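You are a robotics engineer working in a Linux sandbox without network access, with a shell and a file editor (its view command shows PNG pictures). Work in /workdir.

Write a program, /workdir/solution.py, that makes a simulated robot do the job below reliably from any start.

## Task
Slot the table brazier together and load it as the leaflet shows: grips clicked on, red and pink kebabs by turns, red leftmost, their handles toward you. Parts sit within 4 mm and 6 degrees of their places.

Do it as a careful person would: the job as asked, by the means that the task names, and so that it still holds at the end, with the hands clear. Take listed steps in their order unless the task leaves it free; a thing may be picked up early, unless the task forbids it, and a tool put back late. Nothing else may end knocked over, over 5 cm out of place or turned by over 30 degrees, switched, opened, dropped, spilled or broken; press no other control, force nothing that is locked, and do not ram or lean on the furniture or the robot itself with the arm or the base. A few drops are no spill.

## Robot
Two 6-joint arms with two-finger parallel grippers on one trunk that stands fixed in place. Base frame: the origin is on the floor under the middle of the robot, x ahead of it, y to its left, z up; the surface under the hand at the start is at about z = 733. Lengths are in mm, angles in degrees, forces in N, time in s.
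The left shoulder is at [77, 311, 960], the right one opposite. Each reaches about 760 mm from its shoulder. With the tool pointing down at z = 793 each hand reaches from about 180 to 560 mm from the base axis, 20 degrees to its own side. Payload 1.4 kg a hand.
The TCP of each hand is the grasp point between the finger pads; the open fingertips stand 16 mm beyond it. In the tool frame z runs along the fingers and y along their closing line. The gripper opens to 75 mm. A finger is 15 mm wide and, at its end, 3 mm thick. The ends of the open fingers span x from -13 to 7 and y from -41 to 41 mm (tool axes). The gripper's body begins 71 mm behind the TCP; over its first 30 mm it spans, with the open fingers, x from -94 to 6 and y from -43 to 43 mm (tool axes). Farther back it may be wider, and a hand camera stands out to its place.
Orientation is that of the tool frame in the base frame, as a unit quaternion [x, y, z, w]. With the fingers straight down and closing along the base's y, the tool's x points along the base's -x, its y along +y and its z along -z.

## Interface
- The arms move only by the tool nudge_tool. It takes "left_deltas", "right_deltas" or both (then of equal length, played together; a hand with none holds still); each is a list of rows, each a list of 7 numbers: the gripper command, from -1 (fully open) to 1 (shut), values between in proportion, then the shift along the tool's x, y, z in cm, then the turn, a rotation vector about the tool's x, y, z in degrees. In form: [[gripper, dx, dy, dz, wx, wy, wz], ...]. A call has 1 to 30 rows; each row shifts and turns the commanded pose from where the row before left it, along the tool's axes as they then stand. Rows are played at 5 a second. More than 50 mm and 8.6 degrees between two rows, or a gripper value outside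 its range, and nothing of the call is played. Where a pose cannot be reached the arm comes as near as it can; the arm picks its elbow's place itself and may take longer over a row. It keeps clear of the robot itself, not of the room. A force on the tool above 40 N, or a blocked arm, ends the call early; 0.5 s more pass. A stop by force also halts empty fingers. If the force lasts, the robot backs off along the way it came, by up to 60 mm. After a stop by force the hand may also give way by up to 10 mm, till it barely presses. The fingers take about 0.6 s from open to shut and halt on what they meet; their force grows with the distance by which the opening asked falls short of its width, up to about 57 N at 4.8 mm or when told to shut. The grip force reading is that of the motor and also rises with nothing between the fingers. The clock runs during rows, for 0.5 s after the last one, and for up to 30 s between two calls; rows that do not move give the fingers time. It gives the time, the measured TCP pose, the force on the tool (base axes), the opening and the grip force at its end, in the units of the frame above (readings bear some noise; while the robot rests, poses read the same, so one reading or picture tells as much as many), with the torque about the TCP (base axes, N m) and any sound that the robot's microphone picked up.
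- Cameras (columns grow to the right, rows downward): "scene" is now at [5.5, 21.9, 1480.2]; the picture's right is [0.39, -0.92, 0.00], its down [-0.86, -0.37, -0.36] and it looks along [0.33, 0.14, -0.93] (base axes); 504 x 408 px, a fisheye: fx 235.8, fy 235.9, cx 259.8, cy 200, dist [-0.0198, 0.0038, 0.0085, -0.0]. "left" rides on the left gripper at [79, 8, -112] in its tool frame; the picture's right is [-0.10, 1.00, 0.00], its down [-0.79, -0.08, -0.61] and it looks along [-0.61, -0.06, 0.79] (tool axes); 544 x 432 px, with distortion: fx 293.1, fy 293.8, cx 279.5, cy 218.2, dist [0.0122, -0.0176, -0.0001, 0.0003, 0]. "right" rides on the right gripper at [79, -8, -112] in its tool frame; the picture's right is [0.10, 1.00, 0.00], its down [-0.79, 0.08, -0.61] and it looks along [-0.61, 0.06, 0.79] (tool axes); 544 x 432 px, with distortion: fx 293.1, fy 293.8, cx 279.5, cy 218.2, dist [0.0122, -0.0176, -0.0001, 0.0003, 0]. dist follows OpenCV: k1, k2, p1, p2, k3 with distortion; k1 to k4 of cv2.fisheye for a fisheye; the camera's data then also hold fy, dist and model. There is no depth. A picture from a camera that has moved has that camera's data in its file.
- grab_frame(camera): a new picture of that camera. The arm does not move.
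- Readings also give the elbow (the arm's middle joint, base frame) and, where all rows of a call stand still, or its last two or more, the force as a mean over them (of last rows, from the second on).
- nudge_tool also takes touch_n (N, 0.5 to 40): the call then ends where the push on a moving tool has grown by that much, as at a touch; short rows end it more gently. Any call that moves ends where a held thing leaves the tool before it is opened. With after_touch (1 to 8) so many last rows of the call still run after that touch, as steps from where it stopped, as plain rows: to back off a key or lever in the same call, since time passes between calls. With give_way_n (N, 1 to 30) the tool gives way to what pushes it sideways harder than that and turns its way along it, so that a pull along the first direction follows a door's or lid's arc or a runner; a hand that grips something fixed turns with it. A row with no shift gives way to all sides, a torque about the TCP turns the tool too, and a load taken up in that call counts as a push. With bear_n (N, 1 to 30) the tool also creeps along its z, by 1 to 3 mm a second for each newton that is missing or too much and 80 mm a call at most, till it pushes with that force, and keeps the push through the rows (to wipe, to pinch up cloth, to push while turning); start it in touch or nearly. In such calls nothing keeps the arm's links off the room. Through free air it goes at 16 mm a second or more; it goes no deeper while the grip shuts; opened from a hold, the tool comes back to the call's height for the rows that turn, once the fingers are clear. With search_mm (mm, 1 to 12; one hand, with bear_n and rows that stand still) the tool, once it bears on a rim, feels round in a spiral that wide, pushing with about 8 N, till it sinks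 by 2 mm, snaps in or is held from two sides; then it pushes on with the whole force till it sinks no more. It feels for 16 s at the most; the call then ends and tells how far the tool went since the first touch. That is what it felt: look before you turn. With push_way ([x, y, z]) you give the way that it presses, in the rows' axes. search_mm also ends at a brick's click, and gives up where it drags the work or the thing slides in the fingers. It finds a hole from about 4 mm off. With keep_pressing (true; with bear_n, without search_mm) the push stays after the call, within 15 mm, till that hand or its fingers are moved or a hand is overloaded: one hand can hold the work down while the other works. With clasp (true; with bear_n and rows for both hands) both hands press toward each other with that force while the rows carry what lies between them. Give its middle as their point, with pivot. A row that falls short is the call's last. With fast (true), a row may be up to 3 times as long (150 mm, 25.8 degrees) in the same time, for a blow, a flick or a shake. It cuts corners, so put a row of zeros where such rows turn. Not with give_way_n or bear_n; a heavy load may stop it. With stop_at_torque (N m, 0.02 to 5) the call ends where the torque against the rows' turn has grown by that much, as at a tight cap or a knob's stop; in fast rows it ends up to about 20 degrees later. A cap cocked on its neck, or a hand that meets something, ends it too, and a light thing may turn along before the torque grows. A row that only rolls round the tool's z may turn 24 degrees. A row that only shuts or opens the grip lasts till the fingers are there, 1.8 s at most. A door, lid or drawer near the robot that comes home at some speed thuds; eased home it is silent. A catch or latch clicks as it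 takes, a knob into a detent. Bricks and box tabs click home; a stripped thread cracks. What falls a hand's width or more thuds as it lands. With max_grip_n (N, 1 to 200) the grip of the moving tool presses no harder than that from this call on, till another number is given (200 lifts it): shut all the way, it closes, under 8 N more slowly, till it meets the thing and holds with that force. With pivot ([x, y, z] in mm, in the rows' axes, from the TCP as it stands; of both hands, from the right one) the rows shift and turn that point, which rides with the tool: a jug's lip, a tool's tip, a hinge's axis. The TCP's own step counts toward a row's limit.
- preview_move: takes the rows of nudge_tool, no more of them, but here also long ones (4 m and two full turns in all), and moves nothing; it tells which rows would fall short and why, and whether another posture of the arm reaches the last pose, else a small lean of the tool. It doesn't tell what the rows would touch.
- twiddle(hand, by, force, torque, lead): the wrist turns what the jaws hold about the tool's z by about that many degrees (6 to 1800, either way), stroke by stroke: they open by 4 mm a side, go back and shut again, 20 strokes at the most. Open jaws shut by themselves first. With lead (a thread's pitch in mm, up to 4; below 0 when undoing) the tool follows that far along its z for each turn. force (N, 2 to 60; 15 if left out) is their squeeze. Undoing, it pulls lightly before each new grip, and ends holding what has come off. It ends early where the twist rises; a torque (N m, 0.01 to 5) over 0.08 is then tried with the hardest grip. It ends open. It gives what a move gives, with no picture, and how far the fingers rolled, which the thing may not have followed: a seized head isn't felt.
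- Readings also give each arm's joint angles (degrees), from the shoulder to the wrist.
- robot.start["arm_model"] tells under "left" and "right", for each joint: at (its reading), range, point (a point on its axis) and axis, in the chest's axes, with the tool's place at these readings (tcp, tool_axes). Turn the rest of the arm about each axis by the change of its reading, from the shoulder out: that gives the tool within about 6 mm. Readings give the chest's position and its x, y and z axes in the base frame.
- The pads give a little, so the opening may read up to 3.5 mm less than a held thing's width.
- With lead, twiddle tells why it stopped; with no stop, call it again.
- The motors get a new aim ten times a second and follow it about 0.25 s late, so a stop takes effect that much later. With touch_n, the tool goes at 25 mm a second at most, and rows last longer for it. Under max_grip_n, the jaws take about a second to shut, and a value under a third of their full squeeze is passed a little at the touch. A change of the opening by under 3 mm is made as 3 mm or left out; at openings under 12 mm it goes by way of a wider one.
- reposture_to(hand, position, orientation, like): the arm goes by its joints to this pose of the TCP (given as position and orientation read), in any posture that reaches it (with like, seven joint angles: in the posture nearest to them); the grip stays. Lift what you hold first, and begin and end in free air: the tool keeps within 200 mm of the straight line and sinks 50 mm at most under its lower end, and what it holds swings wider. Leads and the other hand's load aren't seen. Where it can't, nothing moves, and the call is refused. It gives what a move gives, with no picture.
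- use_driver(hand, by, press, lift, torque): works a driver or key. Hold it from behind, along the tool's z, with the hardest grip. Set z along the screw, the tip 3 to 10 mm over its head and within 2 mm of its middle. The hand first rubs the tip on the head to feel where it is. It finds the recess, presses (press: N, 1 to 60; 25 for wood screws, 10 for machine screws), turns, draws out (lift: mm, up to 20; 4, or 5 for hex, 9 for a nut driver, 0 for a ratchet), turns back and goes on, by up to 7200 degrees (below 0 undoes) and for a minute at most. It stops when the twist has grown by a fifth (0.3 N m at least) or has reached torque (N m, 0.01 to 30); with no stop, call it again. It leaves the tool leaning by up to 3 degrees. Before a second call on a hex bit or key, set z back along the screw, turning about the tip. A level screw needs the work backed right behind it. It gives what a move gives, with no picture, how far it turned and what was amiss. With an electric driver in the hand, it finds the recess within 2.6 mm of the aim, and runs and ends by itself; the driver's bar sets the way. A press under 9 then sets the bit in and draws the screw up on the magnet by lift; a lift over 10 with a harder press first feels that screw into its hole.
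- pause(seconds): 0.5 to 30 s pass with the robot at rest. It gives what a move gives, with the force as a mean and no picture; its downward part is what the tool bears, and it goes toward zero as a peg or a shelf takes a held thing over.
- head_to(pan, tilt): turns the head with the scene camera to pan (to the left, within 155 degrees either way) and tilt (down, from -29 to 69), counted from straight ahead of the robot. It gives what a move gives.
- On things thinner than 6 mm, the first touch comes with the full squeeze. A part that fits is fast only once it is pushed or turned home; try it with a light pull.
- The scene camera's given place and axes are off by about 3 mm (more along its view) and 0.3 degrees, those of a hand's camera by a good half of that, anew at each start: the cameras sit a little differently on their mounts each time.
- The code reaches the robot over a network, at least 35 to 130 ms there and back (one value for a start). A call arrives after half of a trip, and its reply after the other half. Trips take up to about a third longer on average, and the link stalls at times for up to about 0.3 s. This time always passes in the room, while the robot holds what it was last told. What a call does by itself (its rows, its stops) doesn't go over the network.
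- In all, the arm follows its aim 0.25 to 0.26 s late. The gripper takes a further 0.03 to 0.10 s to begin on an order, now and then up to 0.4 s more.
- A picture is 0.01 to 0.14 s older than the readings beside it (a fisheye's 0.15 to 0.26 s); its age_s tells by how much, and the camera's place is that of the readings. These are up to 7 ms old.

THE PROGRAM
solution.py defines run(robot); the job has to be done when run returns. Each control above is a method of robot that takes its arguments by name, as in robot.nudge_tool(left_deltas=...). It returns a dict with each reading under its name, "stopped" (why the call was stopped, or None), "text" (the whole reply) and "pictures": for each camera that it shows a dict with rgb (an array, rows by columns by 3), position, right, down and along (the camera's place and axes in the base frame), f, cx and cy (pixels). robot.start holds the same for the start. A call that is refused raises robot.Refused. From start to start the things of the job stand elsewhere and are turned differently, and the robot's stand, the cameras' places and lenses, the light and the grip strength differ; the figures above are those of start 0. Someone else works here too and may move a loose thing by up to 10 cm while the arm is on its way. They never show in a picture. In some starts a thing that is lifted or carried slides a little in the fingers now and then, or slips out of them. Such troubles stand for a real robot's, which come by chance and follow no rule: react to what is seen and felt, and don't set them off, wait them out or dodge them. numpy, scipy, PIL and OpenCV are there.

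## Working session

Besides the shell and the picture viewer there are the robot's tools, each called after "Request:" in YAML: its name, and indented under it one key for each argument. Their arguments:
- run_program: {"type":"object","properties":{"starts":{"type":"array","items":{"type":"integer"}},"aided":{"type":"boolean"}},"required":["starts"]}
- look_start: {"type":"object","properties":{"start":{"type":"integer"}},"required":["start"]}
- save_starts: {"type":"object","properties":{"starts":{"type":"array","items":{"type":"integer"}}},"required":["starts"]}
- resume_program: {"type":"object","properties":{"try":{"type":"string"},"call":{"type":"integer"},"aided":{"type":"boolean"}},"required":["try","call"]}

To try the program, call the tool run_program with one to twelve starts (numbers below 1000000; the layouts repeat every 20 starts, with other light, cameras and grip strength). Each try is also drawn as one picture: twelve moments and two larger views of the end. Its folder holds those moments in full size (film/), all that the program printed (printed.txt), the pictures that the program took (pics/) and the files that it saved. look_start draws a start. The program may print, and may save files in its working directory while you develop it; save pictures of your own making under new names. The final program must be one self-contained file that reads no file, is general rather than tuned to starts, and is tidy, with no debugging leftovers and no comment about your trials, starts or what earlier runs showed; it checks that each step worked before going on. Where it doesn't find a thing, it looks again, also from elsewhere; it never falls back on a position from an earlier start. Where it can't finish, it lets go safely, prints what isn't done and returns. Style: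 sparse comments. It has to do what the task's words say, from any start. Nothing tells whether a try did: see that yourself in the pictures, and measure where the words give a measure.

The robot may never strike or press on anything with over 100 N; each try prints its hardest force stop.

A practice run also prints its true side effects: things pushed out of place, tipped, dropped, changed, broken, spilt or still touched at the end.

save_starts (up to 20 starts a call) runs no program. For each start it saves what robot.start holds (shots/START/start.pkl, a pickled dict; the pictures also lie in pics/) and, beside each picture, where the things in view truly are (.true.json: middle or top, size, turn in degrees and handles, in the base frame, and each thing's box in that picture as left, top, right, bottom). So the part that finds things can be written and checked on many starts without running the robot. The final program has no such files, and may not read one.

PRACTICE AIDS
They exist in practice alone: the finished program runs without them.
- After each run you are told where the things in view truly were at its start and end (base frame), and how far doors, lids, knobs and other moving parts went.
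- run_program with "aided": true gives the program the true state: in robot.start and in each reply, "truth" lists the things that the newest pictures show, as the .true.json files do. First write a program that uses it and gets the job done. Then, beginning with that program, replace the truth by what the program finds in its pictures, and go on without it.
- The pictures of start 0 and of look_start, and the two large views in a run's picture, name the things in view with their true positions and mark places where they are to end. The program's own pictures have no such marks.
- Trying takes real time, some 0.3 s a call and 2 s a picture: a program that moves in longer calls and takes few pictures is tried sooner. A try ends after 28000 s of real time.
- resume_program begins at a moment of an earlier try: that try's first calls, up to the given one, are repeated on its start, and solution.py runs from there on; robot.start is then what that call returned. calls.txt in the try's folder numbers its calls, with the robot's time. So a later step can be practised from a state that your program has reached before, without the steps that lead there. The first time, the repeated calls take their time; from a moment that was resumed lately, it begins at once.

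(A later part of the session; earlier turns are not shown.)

```bash
cd /workdir; cat src/g_looking.py
```

```text
from f_motion import *  # DEV
def note(*words): pass  # DEV


# ---------------------------------------------------------------- looking

LANDMARKS = ("base", "grate", "briquette", "end_plate", "side_plate", "grip", "tray", "red_kebab", "pink_kebab")


def centre(belief, name):
    return carry(belief.pose(name), [belief.shape(name).middle])[0]


def viewpoints(belief, hand, targets, distances, rng, count=500):
    """Random tool poses from which the hand's camera sees one of the points past the fingers."""
    targets = np.atleast_2d(targets)
    targets = targets[rng.integers(len(targets), size=count)]
    way = targets - shoulder(hand)
    joints = np.zeros((count, 6))
    joints[:, 0] = np.arctan2(way[:, 1], way[:, 0]) / DEG
    joints[:, 3:] = rng.uniform((25, -45, -105), (105, 45, 105), (count, 3))
    tools = forward(hand, joints)
    rays = unit(np.c_[rng.uniform(-0.38, -0.1, count), rng.uniform(-0.2, 0.2, count), np.ones(count)])
    seen = CAMERA_PLACE[hand] + rays * rng.uniform(*distances, (count, 1))
    tools[:, :3, 3] = targets - np.einsum("nij,nj->ni", tools[:, :3, :3], seen)
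    joints, spare = belief.solve(hand, tools)
    return joints[spare > 6]


def doubt_after(belief, view, names, H, root):
    """Log volume of the uncertainty of H x that a picture of these things would leave."""
    information = np.eye(root.shape[1])
    E = visible_edges(belief, view, names)
    if E is not None:
        J = np.einsum("nk,nkr->nr", E.across, linearise(belief, view, E, root)[1])
        information += (J.T * E.count * np.where(norm(E.contrast) > 0, 0.5, 0.15) / E.sigma ** 2) @ J
    A = H @ root
    return np.linalg.slogdet(A @ np.linalg.solve(information, A.T) + 0.04 * np.eye(len(H)))[1] / 2


class Watcher(Rig):
    """Keeps the belief true to the pictures."""

    def __init__(self, robot):
        super().__init__(robot)
        self.rng, self.calibrated = np.random.default_rng(0), set()

    def slack(self, name):
        """How a thing may have moved unnoticed, and about which pose."""
        seated = self.belief.things[name].parent
        return ([2, 2, 3, 2, 2, 2] if seated else [6, 6, 0.3, 0.3, 0.3, 4]), shift(*centre(self.belief, name))

    def explain(self, view, focus=(), extra=3):
        """Fits the things in focus and a few others. Returns the fits by name, and how well they agree."""
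        B, names = self.belief, self.belief.named(*LANDMARKS)
        E = visible_edges(B, view, names)
        weight = np.zeros(len(names)) if E is None else np.bincount(
            E.owner, E.count * np.where(norm(E.contrast) > 0, 1, 0.3), len(names))
        others = [names[k] for k in np.argsort(-weight) if weight[k] > 6 and names[k] not in focus]
        anchors = [name for name in others if B.things[name].parent not in HANDS]
        if anchors and B.spread(view.key, anchors[0])[3:].max() > 1.0:
            fit(B, view, anchors[:6])
        fits = {name: track(B, view, name) for name in others[:extra]}
        fits.update({name: track(B, view, name, self.slack(name)) for name in focus})
        telling = [(f.quality, f.seen) for name, f in fits.items() if B.things[name].parent != view.camera]
        quality, seen = np.array(telling + [(0.75, 5)]).T
        return fits, quality @ seen / seen.sum()

    def observe(self, camera, focus=(), extra=3):
        """Takes a picture and explains it, if need be by an error of the arms. Returns the fits by name."""
        self.view = self.picture(camera)
        B, view = self.belief, self.view
        if camera in HANDS and not B.held(camera) and B.spread(view.key, camera)[1] > 0.12:
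            fit(B, view, [camera])
        before = copy.deepcopy(B)
        fits, agreement = self.explain(view, focus, extra)
        arms = {camera, *(B.things[name].parent for name in focus)} & self.calibrated
        for size in (0.25, 1.0) * bool(arms):
            if agreement < 0.72:
                best = copy.deepcopy(vars(B))
                vars(B).update(copy.deepcopy(vars(before)))
                for hand in arms:
                    B.doubt_arm(hand, size)
                refits, better = self.explain(view, focus, extra)
                note("doubt", arms, round(agreement, 2), round(better, 2), better > max(agreement + 0.08, 0.7), size, *[B.value(h, "quirk") for h in arms])  # DEV
                if better > max(agreement + 0.08, 0.7):
                    fits, agreement = refits, better
                    for found in fits.values():
                        found.moved = True
                else:
                    vars(B).update(best)
        return fits

    def aim_camera(self, hand, targets, names, H, distances=(230, 330), margin=35.0, tries=14):
        """Takes the hand to where a picture of the named things tells most about H x."""
        B = self.belief
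        joints = viewpoints(B, hand, targets, distances, self.rng)[:90]
        if len(joints):
            joints = joints[clearance(B, hand, B.true_tool(hand, joints), reach=margin + 5) >= margin][:tries]
        variance, axes = np.linalg.eigh(B.P)
        root, here, costs = axes * np.sqrt(np.maximum(variance, 0)), B.joints[hand], []
        for candidate in joints:
            B.joints[hand] = candidate
            costs.append(doubt_after(B, self.lens[hand], names, H, root) + 0.25 * effort(hand, here, candidate))
        B.joints[hand] = here
        for k in np.argsort(costs)[:3]:
            if plan_path(B, hand, joints[k], 0.75 * margin) is not None:
                self.travel(hand, joints[k], 0.75 * margin)
                return True
        return False

    def calibrate(self, hand, views=6):
        """Learns how the arm's readings err, from views of the things on its side of the table."""
        B = self.belief
        names = B.named(*LANDMARKS)
        targets = [centre(B, n) for n in names if (centre(B, n)[1] - 30) * SIDE[hand] > -120]
        H = np.vstack([np.eye(len(B.x))[B.blocks[hand, part]] / np.c_[ARM_ERRORS[part]] * 6
                       for part in ("zero", "sag", "stand")])
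        for k in range(views):
            wary = B.spread(hand)[3:].max() > 1.0
            if self.aim_camera(hand, targets, names, H, (330, 400) if wary else (230, 340), 80 if wary else 45):
                self.observe(hand, extra=6)
        self.park(hand)


COUNTS = dict(leaflet=1, tray=1, base=1, grate=1, rack=1, side_plate=2, red_kebab=3, pink_kebab=3, briquette=2, grip=2,
              end_plate=2)
KINDS = {kind + (str(k + 1) if count > 1 else ""): kind for kind, count in COUNTS.items() for k in range(count)}
TALLEST = TABLE + 132


class Finder(Watcher):
    """Finds the things that the belief lacks."""

    def __init__(self, robot):
        super().__init__(robot)
        self.inspected, self.origin, self.fallen = set(), {}, {}

    def missing(self, *kinds):
        return [name for name, kind in KINDS.items() if kind in kinds and name not in self.belief.things]

    def forget(self, name):
        self.belief.things.pop(name, None)
        self.inspected.discard(name)

    def overview(self, pan):
        self.take(self.robot.head_to(pan=pan, tilt=58))
        B = self.belief
        self.view = self.picture("scene")
        for name in B.named("base", "tray"):
            track(B, self.view, name, ([45, 45, 0.3, 0.2, 0.2, 10], shift(*centre(B, name))))
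        shot, spots = Snapshot(B, self.view), table_spots(150, TABLE)
        if not B.things:
            B.front = np.percentile(spots[shot.lookup(shot.like, spots, channel=WOOD) > 0.6, 0], 1) - 8
        for name in B.named("grate", "briquette", "grip", "red_kebab", "pink_kebab", "end_plate"):
            if B.things[name].parent is None and is_gone(B, shot, name):
                self.forget(name)
        note("fills", *FILLS); FILLS.clear()  # DEV
        return shot

    def glance(self, points, shots, distances, steep=0.8):
        """Adds a picture of the points by a free hand, from a side that the earlier ones were not taken from."""
        B, options, target = self.belief, [], points.mean(0)
        seen = unit(np.array([B.mounts["scene"][:3, 3]] + [shot.pose[:3, 3] for shot in shots]) - target)
        for hand in [hand for hand in HANDS if not B.held(hand) and target[1] * SIDE[hand] > -150]:
            lens, joints = self.lens[hand], viewpoints(B, hand, target, distances, self.rng, 800)[:200]
            if len(joints):
                tools = B.true_tool(hand, joints)
                cameras = tools @ B.mounts[hand]
                uv = lens.project(carry(inv(cameras), points))
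                shown = (lens.inside(uv, 15) > sample(silhouette(B, lens, B.pose(lens.key), [hand], 8), uv)).mean(1)
                ways = unit(cameras[:, :3, 3] - target)
                novelty = np.minimum(np.arccos((ways @ seen.T).max(1)) / DEG, 25)
                costs = 2 * effort(hand, B.joints[hand], joints) - novelty - 80 * shown - target[1] * SIDE[hand] / 10
                costs += 12 * np.maximum(steep - ways[:, 2], 0) / (1 - steep)
                clear = clearance(B, hand, tools, ignore=[OTHER[hand]]) > 30
                options += [(cost, hand, j) for cost, j in zip(costs[clear], joints[clear])]
        for _, hand, joints in sorted(options, key=lambda option: option[0])[:5]:
            if not B.held(OTHER[hand]):
                self.park(OTHER[hand])
            if plan_path(B, hand, joints) is not None:
                self.travel(hand, joints)
                self.observe(hand, extra=4)
                shots.append(Snapshot(B, self.view))
                return True
        return False

    def spot_all(self, shot):
        for name, kind in KINDS.items():
            if name not in self.belief.things and kind != "end_plate":
                spot(self.belief, shot, name, "racked_sides" if kind == "rack" else kind, self.rng)

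    def find_end_plates(self, overview):
        """These may stand, lie or lean, also on one another; it takes several views to tell."""
        B, names, shots = self.belief, self.missing("end_plate"), []
        spots = table_spots(B.front + 20, TABLE + 40)
        dark = overview.lookup(cv2.erode(overview.evidence(B), square(3)), spots, channel=DARK) > 0.5
        if dark.sum() < 15:
            dark = norm(spots - centre(B, "rack") - (130, 0, 0)) < 120
        for views in (4, 3):
            for name in names:
                self.forget(name)
            for _ in range(views):
                self.glance(self.rng.choice(spots[dark], 60), shots, (300, 420))
            agreement = place_end_plates(B, shots or [overview], names, self.rng)
            note("end plates", agreement); TRIALS.clear()  # DEV
            if min(agreement.values()) > 0.42:
                break
        self.inspected |= {name for name in names if agreement[name] > 0.33}

    def inspect(self, name):
        """Settles from near whether a grip stands or lies, and which side its pocket is on."""
        B, shots = self.belief, []
        for _ in range(3):
            if not self.glance(carry(B.pose(name), B.shape(name).corners), shots, (190, 250)):
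                break
            if len(shots) > 1 and settle_grip(B, shots, name):
                note("pocket", name, GRIPS)  # DEV
                return self.inspected.add(name)
            note("unsure", name, GRIPS)  # DEV
        raise Lost(name)

    @contextlib.contextmanager
    def keeping_high(self):
        """Parks the hands, and from then on keeps them above whatever may stand on the table unseen."""
        B = self.belief
        try:
            B.floor = TABLE if B.things else TALLEST
            for hand in HANDS:
                self.park(hand)
            B.floor = TALLEST
            yield
        finally:
            B.floor = TABLE

    def find_fallen(self, name):
        """Looks from above around where a thing was last, and where the head's camera has since taken it to be.
        It may have landed on anything, in any pose."""
        B, kind = self.belief, KINDS[name]
        guesses = [self.fallen[name]] + [B.pose(name)] if name in B.things else [self.fallen[name]]
        last, guess = (carry(T, [SHAPES[kind].middle])[0] for T in (guesses[0], guesses[-1]))
        likely, shots = guesses[1:], []
        if name in self.origin and norm((self.origin[name] - guesses[0])[:2, 3]) < 60:
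            likely.append(self.origin[name])
        with self.keeping_high():
            self.shut_free_hands()
            for near, views in ((guess if norm(guess - last) < 400 else last, 3), (last, 2)):
                self.forget(name)
                for _ in range(views):
                    points = np.c_[circle(SHAPES[kind].radius / 2 + 60, 12, *near[:2]), [TABLE + 40] * 12]
                    self.glance(points, shots, (280, 380), 0.93)
                agreement = place_leaning(B, shots, name, kind, self.rng, near, likely) if shots else 0
                note("fallen", name, near, len(shots), *[f"{to_vector(T).round()} {a:.2f}" for T, a in TRIALS]); TRIALS.clear()  # DEV
                if agreement > 0.66 - 0.03 * len(shots):
                    return self.inspected.update([name] * (kind == "end_plate"))
        self.forget(name)

    def search(self, *kinds):
        """Looks over the table by the head's camera, and for missing things of these kinds also by the hands'."""
        B, plain = self.belief, set(kinds) - {"end_plate"}
        with self.keeping_high():
            for pan in (0, 25, -25):
                if pan == 0 or self.missing(*plain):
                    shots = [self.overview(pan)]
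                    self.spot_all(shots[0])
            if "tray" in B.things and "rack" in B.things:
                B.fence = np.array([min(B.pose("tray")[1, 3] - 380, -600), B.pose("rack")[1, 3] + 450])
            for hand in sorted(set(HANDS) - self.calibrated, reverse=True):
                self.calibrate(hand)
                self.calibrated.add(hand)
            if self.missing(*kinds):
                self.shut_free_hands()
            for y, x in zip(*grid((330, 0, -330), (320, 600))):
                if self.missing(*plain) and self.glance(np.c_[circle(120, 12, x, y), [TABLE] * 12], shots, (360, 440)):
                    self.spot_all(shots.pop())
            if self.missing(*set(kinds) - plain):
                self.find_end_plates(shots[0])

    def shut_free_hands(self):
        for hand in HANDS:
            if not self.belief.held(hand):
                self.jaws(hand, 4)
```

```bash
cd /workdir; cat src/f_motion.py; cat src/e_search.py
```

```text
from e_search import *  # DEV


# ---------------------------------------------------------------- motion

class Setback(Exception):
    """A step did not work out; the job looks again and retries."""


class Lost(Setback):
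    """A thing is not where it was believed to be."""

    def __init__(self, name):
        super().__init__(f"lost sight of {name}")
        self.name = name


PARKED = dict(left=np.array([56.0, -25, 28, 80, 0, 0]), right=np.array([-42.0, -25, 28, 80, 0, 0]))
JOINT_FRICTION = np.array([0.03, 0.24, 0.08, 0.22, 0.24, 0.26])
JOINT_GIVE = np.array([0.17, 0.17, 0.17, 4.0, 4.0, 4.0])


def inside(shape, points, reach=60.0):
    """Distance of points from a shape, both in its frame; exact only below `reach`."""
    flat = points.reshape(-1, 3).astype(np.float32)
    out = np.full(len(flat), reach, np.float32)
    near = np.flatnonzero(((flat > shape.corners.min(0) - reach) & (flat < shape.corners.max(0) + reach)).all(1))
    if len(near):
        planes, ends, flat = shape.planes.astype(np.float32), np.cumsum(shape.counts), flat[near].T
        heights = [(planes[a:b, :3] @ flat + planes[a:b, 3:]).max(0) for a, b in zip(ends - shape.counts, ends)]
        out[near] = np.minimum(np.min(heights, 0), reach)
    return out.reshape(points.shape[:-1])


def distance_to(belief, names, points, reach=60.0):
    flat = points.reshape(-1, 3).astype(np.float32)
    low, high, out = flat.min(0), flat.max(0), np.full(len(flat), reach, np.float32)
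    for name in names:
        T, s = belief.pose(name), belief.shape(name)
        middle = carry(T, [s.middle])[0]
        if norm(middle - np.clip(middle, low, high)) < s.radius + reach:
            T = inv(T).astype(np.float32)
            out = np.minimum(out, inside(s, flat @ T[:3, :3].T + T[:3, 3], reach))
    return out.reshape(points.shape[:-1])


def body_room(points):
    """Distance of points from the robot's trunk, deck and shoulders, less the margin that the arms keep."""
    x, y, z = np.moveaxis(points, -1, 0)
    deck = np.max([x - DECK[0] - 12, np.abs(y) - DECK[1] - 12, z - DECK[2] + 8], 0)
    return np.min([np.hypot(x + 10, y) - 90, deck, np.maximum(np.hypot(x - 75, np.abs(y) - 300) - 54, z - 1000)], 0)


def clearance(belief, hand, tools, opening=None, ignore=(), loads=None, reach=40.0, sink=0.0):
    """Least distance of the hand, its arm and what it holds from everything else, for each tool pose."""
    if loads is None:
        loads = {name: belief.relative(name, hand)[0] for name in belief.held(hand)}
    shape = hand_shape(hand, round(belief.opening[hand] if opening is None else opening))
    skin = np.vstack([shape.skin] + [carry(T, belief.shape(name).skin) for name, T in loads.items()])
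    points = carry(tools, skin)
    names = [n for n in list(belief.things) + [OTHER[hand]] if n not in ignore and n not in loads]
    sparse, own, (right, left) = points[..., ::5, :], arm_spheres(hand, tools), belief.fence
    as_read = carry(forward(hand, belief.solve(hand, tools)[0]), np.vstack([shape.corners, skin[::7]]))
    gaps = [distance_to(belief, names, points, reach), points[..., 2] - belief.floor + sink * (skin[:, 2] > -20),
            body_room(as_read), body_room(own[..., 6:, :]) - ARM_RADII[6:] + 10,
            sparse[..., 1] - right, left - sparse[..., 1], own[..., 1] - ARM_RADII - right,
            distance_to(belief, names, own, reach + 55) - ARM_RADII, own[..., 2] - ARM_RADII - TABLE,
            norm(sparse[..., None, :] - own[..., None, :2, :]).min(-1) - 35]
    if reach < 20:
        theirs = np.vstack([carry(belief.pose(name), belief.shape(name).skin) for name in names])
        theirs = theirs[norm(theirs[:, None] - tools[..., :3, 3].reshape(-1, 3)[::7]).min(1) < 200]
        gaps += [inside(shape, carry(inv(tools), theirs), reach)] * (len(theirs) > 0)
    if OTHER[hand] not in ignore:
        other = arm_spheres(OTHER[hand], belief.pose(OTHER[hand]))
        gaps += [(norm(sparse[..., None, :] - other) - ARM_RADII).min(-1),
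                 (norm(own[..., None, :] - other) - ARM_RADII - ARM_RADII[:, None]).min(-1)]
    return np.min([g.min(-1) for g in gaps], 0)


def effort(hand, a, b):
    """Roughly the seconds that a move between two sets of joint angles takes."""
    A, B = forward(hand, a), forward(hand, b)
    return np.maximum(norm(A[..., :3, 3] - B[..., :3, 3]) / 200, norm(a - b) / 45)


def plan_path(belief, hand, goal, margin=22.0):
    """Motor angles from here to the goal by a lazy roadmap search, or None."""
    start = belief.joints[hand]
    ends = belief.true_tool(hand, np.array([start, goal]))
    room = clearance(belief, hand, ends)

    def free(joints):
        tools = belief.true_tool(hand, joints)
        away = norm(tools[:, None, :3, 3] - ends[:, :3, 3])
        needed = np.minimum(margin, (room - 2.5 + 0.12 * away).min(1))
        return clearance(belief, hand, tools, reach=margin + 5) >= needed

    def joined(a, b):
        path = np.linspace(a, b, int(effort(hand, a, b) * 12) + 3)[1:-1]
        return free(path[::3]).all() and free(path).all()

    if joined(start, goal):
        return [goal]
    rng = np.random.default_rng(1)
    for count in (60, 250):
        share = np.r_[np.zeros(4), np.ones(4), np.clip(rng.uniform(-0.2, 1.2, count), 0, 1)]
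        offsets = np.c_[rng.normal(-20, 50, count), rng.normal(0, 50, count), rng.uniform(0, 220, count)]
        offsets = np.vstack([np.outer([30, 60, 100, 150] * 2, UP), offsets])
        tilts = np.vstack([np.zeros((8, 6)), np.c_[np.zeros((count, 3)), rng.normal(0, count / 15 + 8, (count, 3))]])
        tools = shift(*offsets.T) @ belief.true_tool(hand, start + share[:, None] * (goal - start)) @ from_vector(tilts)
        nodes, spare = belief.solve(hand, tools)
        nodes = nodes[spare > 2]
        nodes = np.vstack([start, goal, nodes[free(nodes)] if len(nodes) else nodes])
        cost = effort(hand, nodes[:, None], nodes[None]) + 0.3
        cost[0, 1] = cost[1, 0] = np.inf
        checked = set()
        while len(checked) < 150:
            length, before = dijkstra(np.where(np.isfinite(cost), cost, 0), indices=1, return_predecessors=True)
            if not np.isfinite(length[0]):
                break
            route = [0]
            while route[-1] != 1:
                route.append(before[route[-1]])
            for i, j in zip(route, route[1:]):
                if (i, j) not in checked:
                    checked.add((i, j))
                    if not joined(nodes[i], nodes[j]):
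                        cost[i, j] = cost[j, i] = np.inf
                        break
            else:
                return list(nodes[route[1:]])
    return None


class Rig:
    """The robot's arms and cameras, tied to the belief."""

    def __init__(self, robot):
        self.robot, self.belief, self.heard = robot, Belief(), ""
        self.tool, self.lens, self.aim, self.command, self.drag, self.trim, self.asked = ({} for _ in range(7))
        self.take(robot.start)
        for camera, picture in robot.start["pictures"].items():
            self.mount(camera, picture)
        for hand in HANDS:
            self.aim[hand] = self.command[hand] = self.belief.joints[hand]
            self.drag[hand], self.trim[hand], self.asked[hand] = np.zeros(6), np.zeros(6), 75.0

    def take(self, reply):
        self.reply = reply
        self.heard += str(reply.get("heard") or "")
        for hand in HANDS:
            T = shift(*reply[hand + "_position"])
            T[:3, :3] = Rotation.from_quat(reply[hand + "_orientation"]).as_matrix()
            self.tool[hand] = T
            self.belief.read(hand, T, reply[hand + "_grip_width"])
        return reply

    def mount(self, camera, picture):
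        C = frame(picture["right"], picture["down"], picture["along"], picture["position"])
        C[:3, :3] = Rotation.from_matrix(C[:3, :3]).as_matrix()
        if camera in HANDS:
            C = inv(self.tool[camera]) @ C
            if norm(C[:3, 3] - CAMERA_PLACE[camera]) < 4:
                C[:3, 3] = CAMERA_PLACE[camera]
        self.belief.mounts[camera], self.lens[camera] = C, View(camera, picture)

    def picture(self, camera):
        picture = self.robot.grab_frame(camera=camera)["pictures"][camera]
        if camera not in HANDS:
            self.mount(camera, picture)
        return View(camera, picture)

    def play(self, hand, commands, **options):
        """Sends the steps between commanded motor angles as rows. Returns why the move was stopped, or None."""
        far, angle = gap(forward(hand, commands[:-1]), forward(hand, commands[1:]))
        counts = np.maximum(far / 47, angle / 8).astype(int) + 1
        pieces = [np.linspace(a, b, n, False) for a, b, n in zip(commands, commands[1:], counts)]
        poses = forward(hand, np.vstack(pieces + [commands[-1]]))
        steps = to_vector(inv(poses[:-1]) @ poses[1:]) * (0.1, 0.1, 0.1, 1, 1, 1)
        rows = np.c_[np.full(len(steps), 1 - self.asked[hand] / 37.5), steps].tolist()
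        for k in range(0, len(rows), 30):
            try:
                reply = self.take(self.robot.nudge_tool(**{hand + "_deltas": rows[k:k + 30]}, **options))
                stopped = reply["stopped"] or "out of reach" * ("out of reach" in reply["text"])
            except self.robot.Refused:
                stopped = "refused"
            if stopped:
                self.take_over(hand)
                return stopped
        return None

    def take_over(self, hand):
        """Goes on from where the robot itself has left the hand."""
        self.aim[hand], self.trim[hand] = self.belief.joints[hand], np.zeros(6)
        self.command[hand] = self.aim[hand] + self.lead(hand, self.aim[hand]) + self.drag[hand]

    def lead(self, hand, joints):
        """What the command needs beyond the motor angles to bear the load."""
        return self.trim[hand] - JOINT_GIVE * self.belief.torques(hand, joints, links=False)

    def follow(self, hand, path, speed=220.0, contact=False, **options):
        """Moves through motor angles, leading each joint by its friction. In contact the lag is kept."""
        knots = [self.aim[hand]] + list(path)
        dense = np.vstack([np.linspace(a, b, 30)[k > 0:] for k, (a, b) in enumerate(zip(knots, knots[1:]))])
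        tools = forward(hand, dense)
        far, angle = gap(tools[:-1], tools[1:])
        rows = np.r_[0, np.cumsum(np.maximum(far / (speed / 5), angle / min(7.0, speed / 15)) + 1e-6)]
        steps = np.ones(int(rows[-1]) + 1)
        if len(steps) > 2:
            steps = np.r_[0.5, steps, 0.4]
        marks = np.r_[0, np.cumsum(steps), steps.sum()] * rows[-1] / steps.sum()
        joints = np.column_stack([np.interp(marks, rows, column) for column in dense.T])
        drags = [self.drag[hand]]
        for step in np.diff(joints, axis=0):
            drags.append(np.clip(drags[-1] + 4 * step, -JOINT_FRICTION, JOINT_FRICTION))
        commands = joints + drags + self.lead(hand, joints)
        commands[0] = self.command[hand]
        commands[1:] = np.clip(commands[1:], *LIMITS)
        self.aim[hand], self.drag[hand], self.command[hand] = joints[-1], drags[-1], commands[-1]
        stopped = self.play(hand, commands, **options)
        if not contact and not stopped:
            miss = 0.75 * (self.aim[hand] - self.belief.joints[hand])
            self.aim[hand] = self.aim[hand] - miss
            if self.belief.held(hand):
                self.trim[hand] = self.trim[hand] + miss
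            else:
                self.command[hand] = self.command[hand] - miss
        return stopped

    def relax(self, hand):
        """Ends all pushing and bearing, so that the hand stays put when it lets go."""
        self.aim[hand], self.trim[hand], self.drag[hand] = self.belief.joints[hand], np.zeros(6), np.zeros(6)
        self.play(hand, np.linspace(self.command[hand], self.aim[hand], 4))
        self.command[hand] = self.aim[hand]

    def lag(self, hand):
        """How far the tool stands from where it was sent."""
        return self.tool[hand][:3, 3] - forward(hand, self.aim[hand])[:3, 3]

    def settle(self, hand, T, within=1.2, tries=3):
        """Takes out what the soft joints leave between the tool and T."""
        for _ in range(tries):
            A = self.belief.pose(hand)
            if max(norm((A - T)[:3, 3] * (1, 1, 0.5)), 2 * gap(A, T)[1]) < within:
                break
            if self.follow(hand, [self.belief.solve(hand, T)[0]], 60):
                raise Setback("the hand met something")

    def travel(self, hand, goal, margin=22.0):
        """Free move around everything, to motor angles."""
        if norm(goal - self.belief.joints[hand]) < 0.3:
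            return
        path = plan_path(self.belief, hand, goal, margin)
        if path is None:
            raise Setback("no way there")
        if self.follow(hand, path, 150 if self.belief.held(hand) else 220):
            raise Setback("the move was stopped")
        if gap(self.tool[hand], forward(hand, goal))[0] > 20:
            raise Setback("the arm fell short")

    def go(self, hand, T, margin=22.0):
        goal, spare = self.belief.solve(hand, T)
        if spare < 0:
            raise Setback("out of reach")
        self.travel(hand, goal, margin)

    def park(self, hand):
        if norm(PARKED[hand] - self.belief.joints[hand]) > 4:
            self.travel(hand, PARKED[hand])

    def glide(self, hand, T, speed=80.0, within=None, **options):
        """Straight move. Returns why it was stopped, or None."""
        A = self.belief.true_tool(hand, self.aim[hand])
        step = to_vector(inv(A) @ T)
        shares = np.linspace(0, 1, int(norm(step[:3]) / 15 + norm(step[3:]) / 6) + 2)[1:]
        path, spare = self.belief.solve(hand, A @ from_vector(shares[:, None] * step))
        if spare.min() < -1.5:
            raise Setback("out of reach")
        stopped = self.follow(hand, path, speed, **options)
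        if within and not stopped:
            self.settle(hand, T, within)
        return stopped

    def jaws(self, hand, opening, force=200):
        self.asked[hand] = float(np.clip(opening, 0, 75))
        self.play(hand, np.zeros((2, 6)), max_grip_n=force)
        return self.belief.opening[hand]
from d_vision import *  # DEV


# ---------------------------------------------------------------- search

BRASS, BARS = ANY, ANY + 1
PALETTE = np.vstack([COLOURS[:ANY] @ METRIC, (-0.25, -0.1, 0.03)])
DECK = np.array([152.0, 412.0, 895.0])
GROUNDS = dict(tray=[WHITE], leaflet=[WHITE, DARK, BARS, BRASS], rack=[BRASS],
               side_plate=[DARK, BARS, BRASS, BROWN, WHITE],
               **dict.fromkeys(("base", "grate", "end_plate", "briquette"), [DARK, BARS, BRASS]))
TILTS = dict(grip=(0, 90), end_plate=(0, 92, 99), side_plate=(0, 90))
FLIPS = dict(end_plate=95, side_plate=75)
RAISED = dict(red_kebab=5, pink_kebab=5, base=4, racked_sides=RACK_FLOOR)


def slab(xs, ys, zs, colour):
    return np.array(list(itertools.product(xs, ys, zs)), float), colour


OUTLINES = {kind: [solid for solid in shape.solids if solid[1] != ANY] for kind, shape in SHAPES.items()}
< truncated lines 309-400 >
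...lours, GROUNDS.get(kind, colours))
        out[self.hidden > 0] = 0
        return out


@functools.lru_cache
def faces(kind, count):
    """Points spread evenly over a thing's faces, with the outward area and the colour that each stands for."""
    triangles = [(points[simplex], plane[:3], colour) for points, colour in OUTLINES[kind]
                 for convex in [ConvexHull(points)] for simplex, plane in zip(convex.simplices, convex.equations)]
    corners, normals, colours = map(np.array, zip(*triangles))
    areas = np.cumsum(norm(np.cross(corners[:, 1] - corners[:, 0], corners[:, 2] - corners[:, 0])) / 2)
    k = np.searchsorted(areas, (np.arange(count) + 0.5) / count * areas[-1])
    shares = np.diff(np.sort(np.outer(np.arange(count), (0.7549, 0.5698)) % 1), prepend=0, append=1)
    return np.einsum("ni,nij->nj", shares, corners[k]), normals[k] * areas[-1] / count, colours[k]


def coverage(shots, kind, poses, count, size=1.0):
    """Area of the thing that lies on its colours less the area that does not, and the whole area, over all views."""
    points, areas, colours = faces(kind, count)
    middle = points.mean(0)
    X = carry(poses, middle + size * (points - middle)).astype(np.float32)
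    score = whole = 0
    for shot, evidence in shots:
        facing = np.maximum(unit(carry(inv(poses), shot.pose[None, :3, 3])[:, 0] - middle) @ areas.T, 0) * size ** 2
        score, whole = score + (facing * shot.lookup(evidence, X, channel=colours)).sum(1), whole + facing.sum(1)
    return score, whole


def outline_match(shots, kind, poses, reach):
    """Length of the thing's outline that lies on edges of the pictures, with the thing's colour inside."""
    s, total = SHAPES[kind].samples.astype(np.float32), 0
    s, poses = s[::len(s) // 150 + 1], poses.astype(np.float32)
    for shot, evidence in shots:
        rays = unit(carry(inv(poses), shot.pose[None, :3, 3])[:, 0] - SHAPES[kind].middle).astype(np.float32)
        a, b = rays @ s[:, 6:9].T, rays @ s[:, 9:12].T
        k, i = np.nonzero((a > 0) != (b > 0))
        out = np.abs(b[k, i, None]) * s[i, 6:9] + np.abs(a[k, i, None]) * s[i, 9:12]
        inner, outer = (np.einsum("nij,nj->ni", poses[k, :3, :3], s[i, :3] + side * unit(out)) + poses[k, :3, 3]
                        for side in (-reach, reach))
        step = np.tanh(norm(shot.lookup(shot.smooth, outer) - shot.lookup(shot.smooth, inner)) / 0.3)
        own = shot.lookup(evidence, inner, channel=s[i, 15].astype(int)) > 0
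        total = total + np.bincount(k, step * own * s[i, 14] * norm(np.cross(rays[k], s[i, 3:6])), len(poses))
    return total


def outline(kind):
    """The corners of a thing's coloured parts, and their middle."""
    corners = np.vstack([points for points, _ in OUTLINES[kind]])
    return corners, (corners.min(0) + corners.max(0)) / 2


def scatter(belief, shots, kind, turns, rng, near=None):
    """Poses with the given turns and any heading: around a point, else where the pictures show the thing's colour."""
    middle = outline(kind)[1]
    spots = table_spots(belief.front, TABLE + RAISED.get(kind, 0) + middle[2])
    if near is None:
        shown = sum(shot.lookup(evidence, spots, channel=OUTLINES[kind][-1][1]) for shot, evidence in shots)
        odds = np.maximum(shown.astype(float), 0) ** 2 + 1e-6
    else:
        odds = np.exp(-(norm((spots - near)[:, :2]) / 110) ** 2) + 1e-9
    spots = spots[rng.choice(len(spots), len(turns), p=odds / odds.sum())]
    return shift(*spots.T) @ turn("z", rng.uniform(0, 360, len(turns))) @ turns @ shift(*-middle)


def anneal(belief, kind, poses, rest, rate, rng, free):
    """Improves poses by ever finer random steps. Returns the best ones that differ."""
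    corners, middle = outline(kind)
    radius, freedom = norm(corners - middle).max(), np.array([1, 1, free, free, free, 1])
    box = np.array(list(itertools.product(*zip(corners.min(0), corners.max(0)))))
    for scale in (20, 14, 10, 7, 5, 3.5, 2.5, 1.5, 1):
        poses = rest(poses)
        x, y, _ = carry(poses, [middle])[:, 0].T
        score = rate(poses, scale) * (x > belief.front) * (np.abs(y - 20) < 570)
        order, marks, best = np.argsort(-score), carry(poses, box), []
        while len(order) and len(best) < (1 + 3 * free) * (30 if scale > 7 else 10):
            best.append(order[0])
            order = order[norm(marks[order] - marks[order[0]]).max(1) > 20]
        if scale == 1:
            return poses[[k for k in best if score[k] >= 0.6 * score[best[0]]] or best[:1]]
        seeds = poses[np.repeat(best, 12 + 150 // np.arange(2, len(best) + 2))]
        if kind in FLIPS and scale > 3:
            seeds[::4] = seeds[::4] @ shift(z=FLIPS[kind]) @ turn("y", 180)
        steps = rng.normal(size=(len(seeds), 6)) * freedom * np.repeat((scale, 1.3 * scale / radius / DEG), 3)
        pivots = shift(*carry(seeds, [middle])[:, 0].T)
        steps = pivots @ from_vector(steps * rng.uniform(0.2, 1, (len(seeds), 1))) @ inv(pivots)
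        poses = np.vstack([poses[best], steps @ seeds])


def propose(belief, shot, kind, rng):
    """Poses on the table in which a thing best explains the picture, each with the share of it that shows."""
    shots = [(shot, shot.evidence(belief))]

    def rest(poses):
        return shift(z=TABLE + RAISED.get(kind, 0) - carry(poses, outline(kind)[0])[..., 2].min(1)) @ poses

    def rate(poses, scale):
        score, whole = coverage(shots, kind, poses, 120 if scale > 7 else 400)
        if kind in ("briquette", "grip"):
            return 1.45 * score - 0.45 * coverage(shots, kind, poses, 120, 1.8)[0]
        return score * (score / whole) ** (2 * (kind == "racked_sides"))

    poses = scatter(belief, shots, kind, turn("x", rng.choice(TILTS.get(kind, [0]), 3000)), rng)
    poses = anneal(belief, kind, poses, rest, rate, rng, False)
    return [(T, fill) for T, fill in zip(poses, np.divide(*coverage(shots, kind, poses, 400))) if fill > 0.1]


def cells(points):
    return points[..., :2] / 2 + (0, 400)


def relief(belief, names):
    """A map of the heights of the named things over the table."""
    heights = np.zeros((800, 500), np.float32)
    solids = [carry(belief.pose(name), corners) for name in names for corners, _ in belief.shape(name).solids]
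    for corners in sorted(solids, key=lambda corners: corners[:, 2].max()):
        pixels = cv2.convexHull(cells(corners).round().astype(np.int32))
        cv2.fillConvexPoly(heights, pixels, max(corners[:, 2].max() - TABLE, 0.1))
    return heights


def fallen_evidence(belief, shot):
    """The evidence for a thing that may lie in the brazier or on the rack."""
    evidence = shot.evidence(belief, ("base", "grate", "rack"))
    # Within the dark brazier, a thing shows by its smooth faces and by edges that are not the brazier's own.
    for name in belief.named("base", "side_plate", "end_plate"):
        evidence[cv2.morphologyEx(shot.mask(belief, [name], 0), cv2.MORPH_GRADIENT, square(9)) > 0, DARK] = 0
    grain = cv2.erode(cv2.blur(np.hypot(*np.gradient(shot.smooth[..., 0])), (5, 5)), square(7))
    evidence[..., DARK] -= 1.3 * np.maximum(evidence[..., DARK], 0) * ramp(grain, 0.02, 0.036)
    # Bare metal mirrors the room, so it may have any colour but that of the known things.
    evidence[..., BRASS] = (shot.hidden | shot.mask(belief, set(belief.things) - {"base", "rack"}, 3)) == 0
    return evidence


def propose_leaning(belief, snapshots, kind, rng, near=None):
    """Poses of any slant in which a thing's outline fits the pictures. It is low over the table or, if it has
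    fallen near a point, lies on whatever is there."""
    fallen, count = near is not None, 16000
    shots = [(shot, fallen_evidence(belief, shot) if fallen else shot.evidence(belief, ["leaflet"]))
             for shot in snapshots]
    heights = relief(belief, set(belief.things) - {"leaflet"} if fallen else ())
    points = SHAPES[kind].skin if fallen else outline(kind)[0]

    def rest(poses):
        X = carry(poses, points[::len(points) // 200 + 1])
        low = (X[..., 2] - TABLE - np.maximum(sample(heights, cells(X)) - 5, 0)).min(1)
        lift = low if len(poses) < count else rng.normal(0, 15, count)
        return shift(z=np.clip(lift, 0, 8 if fallen else 30) - low) @ poses

    def rate(poses, scale):
        fill = np.divide(*coverage(shots, kind, poses, 120))
        reach = np.clip(scale / 2, 2, 10 if "plate" in kind else 4)
        return outline_match(shots, kind, poses, reach) * ramp(fill, -0.2 * fallen, 0.8)

    roll, pitch = rng.normal(0, rng.choice((0, 8, 25), (2, count)))
    turns = turn("y", pitch * fallen) @ turn("x", rng.choice(TILTS.get(kind, [0]), count) + roll)
    poses = anneal(belief, kind, scatter(belief, shots, kind, turns, rng, near), rest, rate, rng, True)
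    # A briquette is the same on each of its six faces; how a kebab is rolled hardly shows.
    roll = np.arctan2(poses[:, 2, 1], poses[:, 2, 2]) / DEG
    return poses @ turn("x", wrap(roll, 60) - roll if kind == "briquette" else -roll * ("kebab" in kind))


def is_gone(belief, shot, name):
    """Whether the picture speaks against the thing's believed place more than for it."""
    shots = [(shot, shot.evidence(belief, [name]))]
    score, whole = coverage(shots, belief.things[name].kind, belief.pose(name)[None], 400)
    FILLS.append(f"{name}:{score[0] / whole[0]:.2f}")  # DEV
    return score[0] < -0.1 * whole[0]
FILLS=[]  # DEV


def enter(belief, name, kind, T, far=5.0, leaning=False):
    """Puts a thing into the belief at a pose that is good to about `far`."""
    belief.put(name, kind, T, [0.01] * 6)
    angle = far / SHAPES[kind].radius / DEG
    sigma = [far, far, far, angle, angle, angle] if leaning else [far, far, 0.5, 0.3, 0.3, angle]
    belief.loosen(name, sigma, shift(*carry(T, [SHAPES[kind].middle])[0]))


def lay(belief, name, kind, T):
    """Enters a thing found on the table, or the rack with its two side plates. Returns the names to check."""
    if kind != "racked_sides":
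        enter(belief, name, kind, T)
        return [name]
    if heading(T) > 0:
        T = T @ shift(0, RACK_PITCH) @ turn("z", 180)
    enter(belief, "rack", "rack", shift(z=-RACK_FLOOR) @ T, 14)
    names = ["side_plate1", "side_plate2"]
    for k, name in enumerate(names):
        belief.put(name, "side_plate", shift(0, k * RACK_PITCH, RACK_FLOOR), [3, 0.7, 0.5, 1, 0.2, 0.4], "rack")
        belief.attach(name, None)
    return names


def adopt_best(belief, trials):
    """Makes the belief the one with the best score. Returns that score."""
    score, best = max(trials, key=lambda trial: trial[0], default=(0.0, belief))
    vars(belief).update(vars(best))
    return score


def adopt(belief, view, name, kind, candidates):
    """Enters a thing at the candidate pose whose edges agree best with the picture. Returns whether any did."""
    trials = []
    for T, fill in candidates:
        trial = copy.deepcopy(belief)
        score = fill + fit(trial, view, lay(trial, name, kind, T), 0.45).quality
        trials += [(score, trial)] * int(score > 0.85)
        if score > 1.4:
            break
    return adopt_best(belief, trials) > 0


def spot(belief, shot, name, kind, rng):
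    return adopt(belief, shot.view, name, kind, propose(belief, shot, kind, rng)[:4])


def recall(belief, shots, name):
    """Fits a thing in earlier pictures of the hands' cameras. Returns the share of its edges that agree."""
    now, fits = belief.joints, []
    for shot in [shot for shot in shots[::-1] if shot.view.camera in HANDS] * 2:
        belief.joints = shot.joints
        fits.append(fit(belief, shot.view, [name], 0.5))
    belief.joints, fits = now, fits[len(fits) // 2:]
    return sum(f.quality * f.seen for f in fits) / (sum(f.seen for f in fits) + 10)


def place_leaning(belief, shots, name, kind, rng, near=None, likely=()):
    """Enters a thing at the likely or proposed pose whose edges agree best with the pictures. Returns how well."""
    belief.things.pop(name, None)
    trials = []
    for T in [*likely, *propose_leaning(belief, shots, kind, rng, near)[:4]]:
        trial = copy.deepcopy(belief)
        enter(trial, name, kind, T, 5, True)
        trials.append((recall(trial, shots, name), trial))
        TRIALS.append((trial.pose(name), trials[-1][0]))  # DEV
        if trials[-1][0] > (0.55 if near is None else 0.75):
            break
    return adopt_best(belief, trials)
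TRIALS=[]  # DEV


def place_end_plates(belief, shots, names, rng):
    """Enters the end plates, each in turn with the other one known. Returns how well each agrees."""
    agreement = dict.fromkeys(names, 0.0)
    for name in names * len(names):
        if agreement[name] < 0.55:
            agreement[name] = place_leaning(belief, shots, name, "end_plate", rng)
    return agreement


def pocket_side(belief, shot, name):
    """Above 0 if a grip's pocket, or the seams round it, show on the side where it is believed to be, else below."""
    T = inv(shot.pose) @ belief.pose(name)
    _, front, top = unit(inv(T)[:3, 3] - (0, 0, 13))

    def patch(xs, ys, zs):
        points = np.stack(np.meshgrid(xs, ys, zs, indexing="ij"), -1).squeeze()
        return sample(shot.view.log, shot.view.project(carry(T, points))).mean(-1).T

    def seams(face):
        return np.ptp(face[:15, 13:26].mean(0)) + np.ptp(face[:15, -26:-13].mean(0)) + np.ptp(face[23:34].mean(1))

    face = patch(np.arange(-25, 25.1, 0.5), 6.1 * np.sign(front), np.arange(2, 24.1, 0.5))
    end = patch(np.arange(-11, 11.1), np.arange(-5, 5.1, 0.5), 13 + 12.6 * np.sign(top)).mean(1)
    mouth = ramp(min(end[:7].max(), end[-7:].max()) - end[5:-5].min(), 0.3, 1)
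    return ramp(abs(front), 0.3, 0.7) * (seams(face) - seams(face[::-1])) - top * mouth


def settle_grip(belief, shots, name):
    """Enters a grip standing or lying, whichever the pictures bear out. Returns whether they leave no doubt."""
    T, trials = belief.pose(name), []
    low = carry(T, SHAPES["grip"].corners)[:, 2].min()
    standing = shift(*carry(T, [(0, 0, 13)])[0, :2], low if low > TABLE + 3 else TABLE) @ turn("z", heading(T))
    for rest in (standing, standing @ shift(0, 13, 6.1) @ turn("x", 90)):
        trial = copy.deepcopy(belief)
        enter(trial, name, "grip", rest, 6)
        agreement = recall(trial, shots, name)
        pocket = np.mean([pocket_side(trial, shot, name) for shot in shots])
        score = agreement + min(abs(pocket), 0.5) / 3
        trials.append(SimpleNamespace(pose=trial.pose(name), score=score, pocket=pocket))
    best = max(trials, key=lambda trial: trial.score)
    GRIPS[:] = [(round(t.score, 2), round(t.pocket, 2)) for t in trials]  # DEV
    lead = abs(trials[0].score - trials[1].score)
    if best.score < 0.5 or lead < 0.12 or best is trials[1] and abs(best.pocket) < 0.2:
        return False
    enter(belief, name, "grip", best.pose @ shift(z=26) @ turn("y", 180) if best.pocket < -0.2 else best.pose, 1.5)
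    return True
GRIPS=[]  # DEV
```

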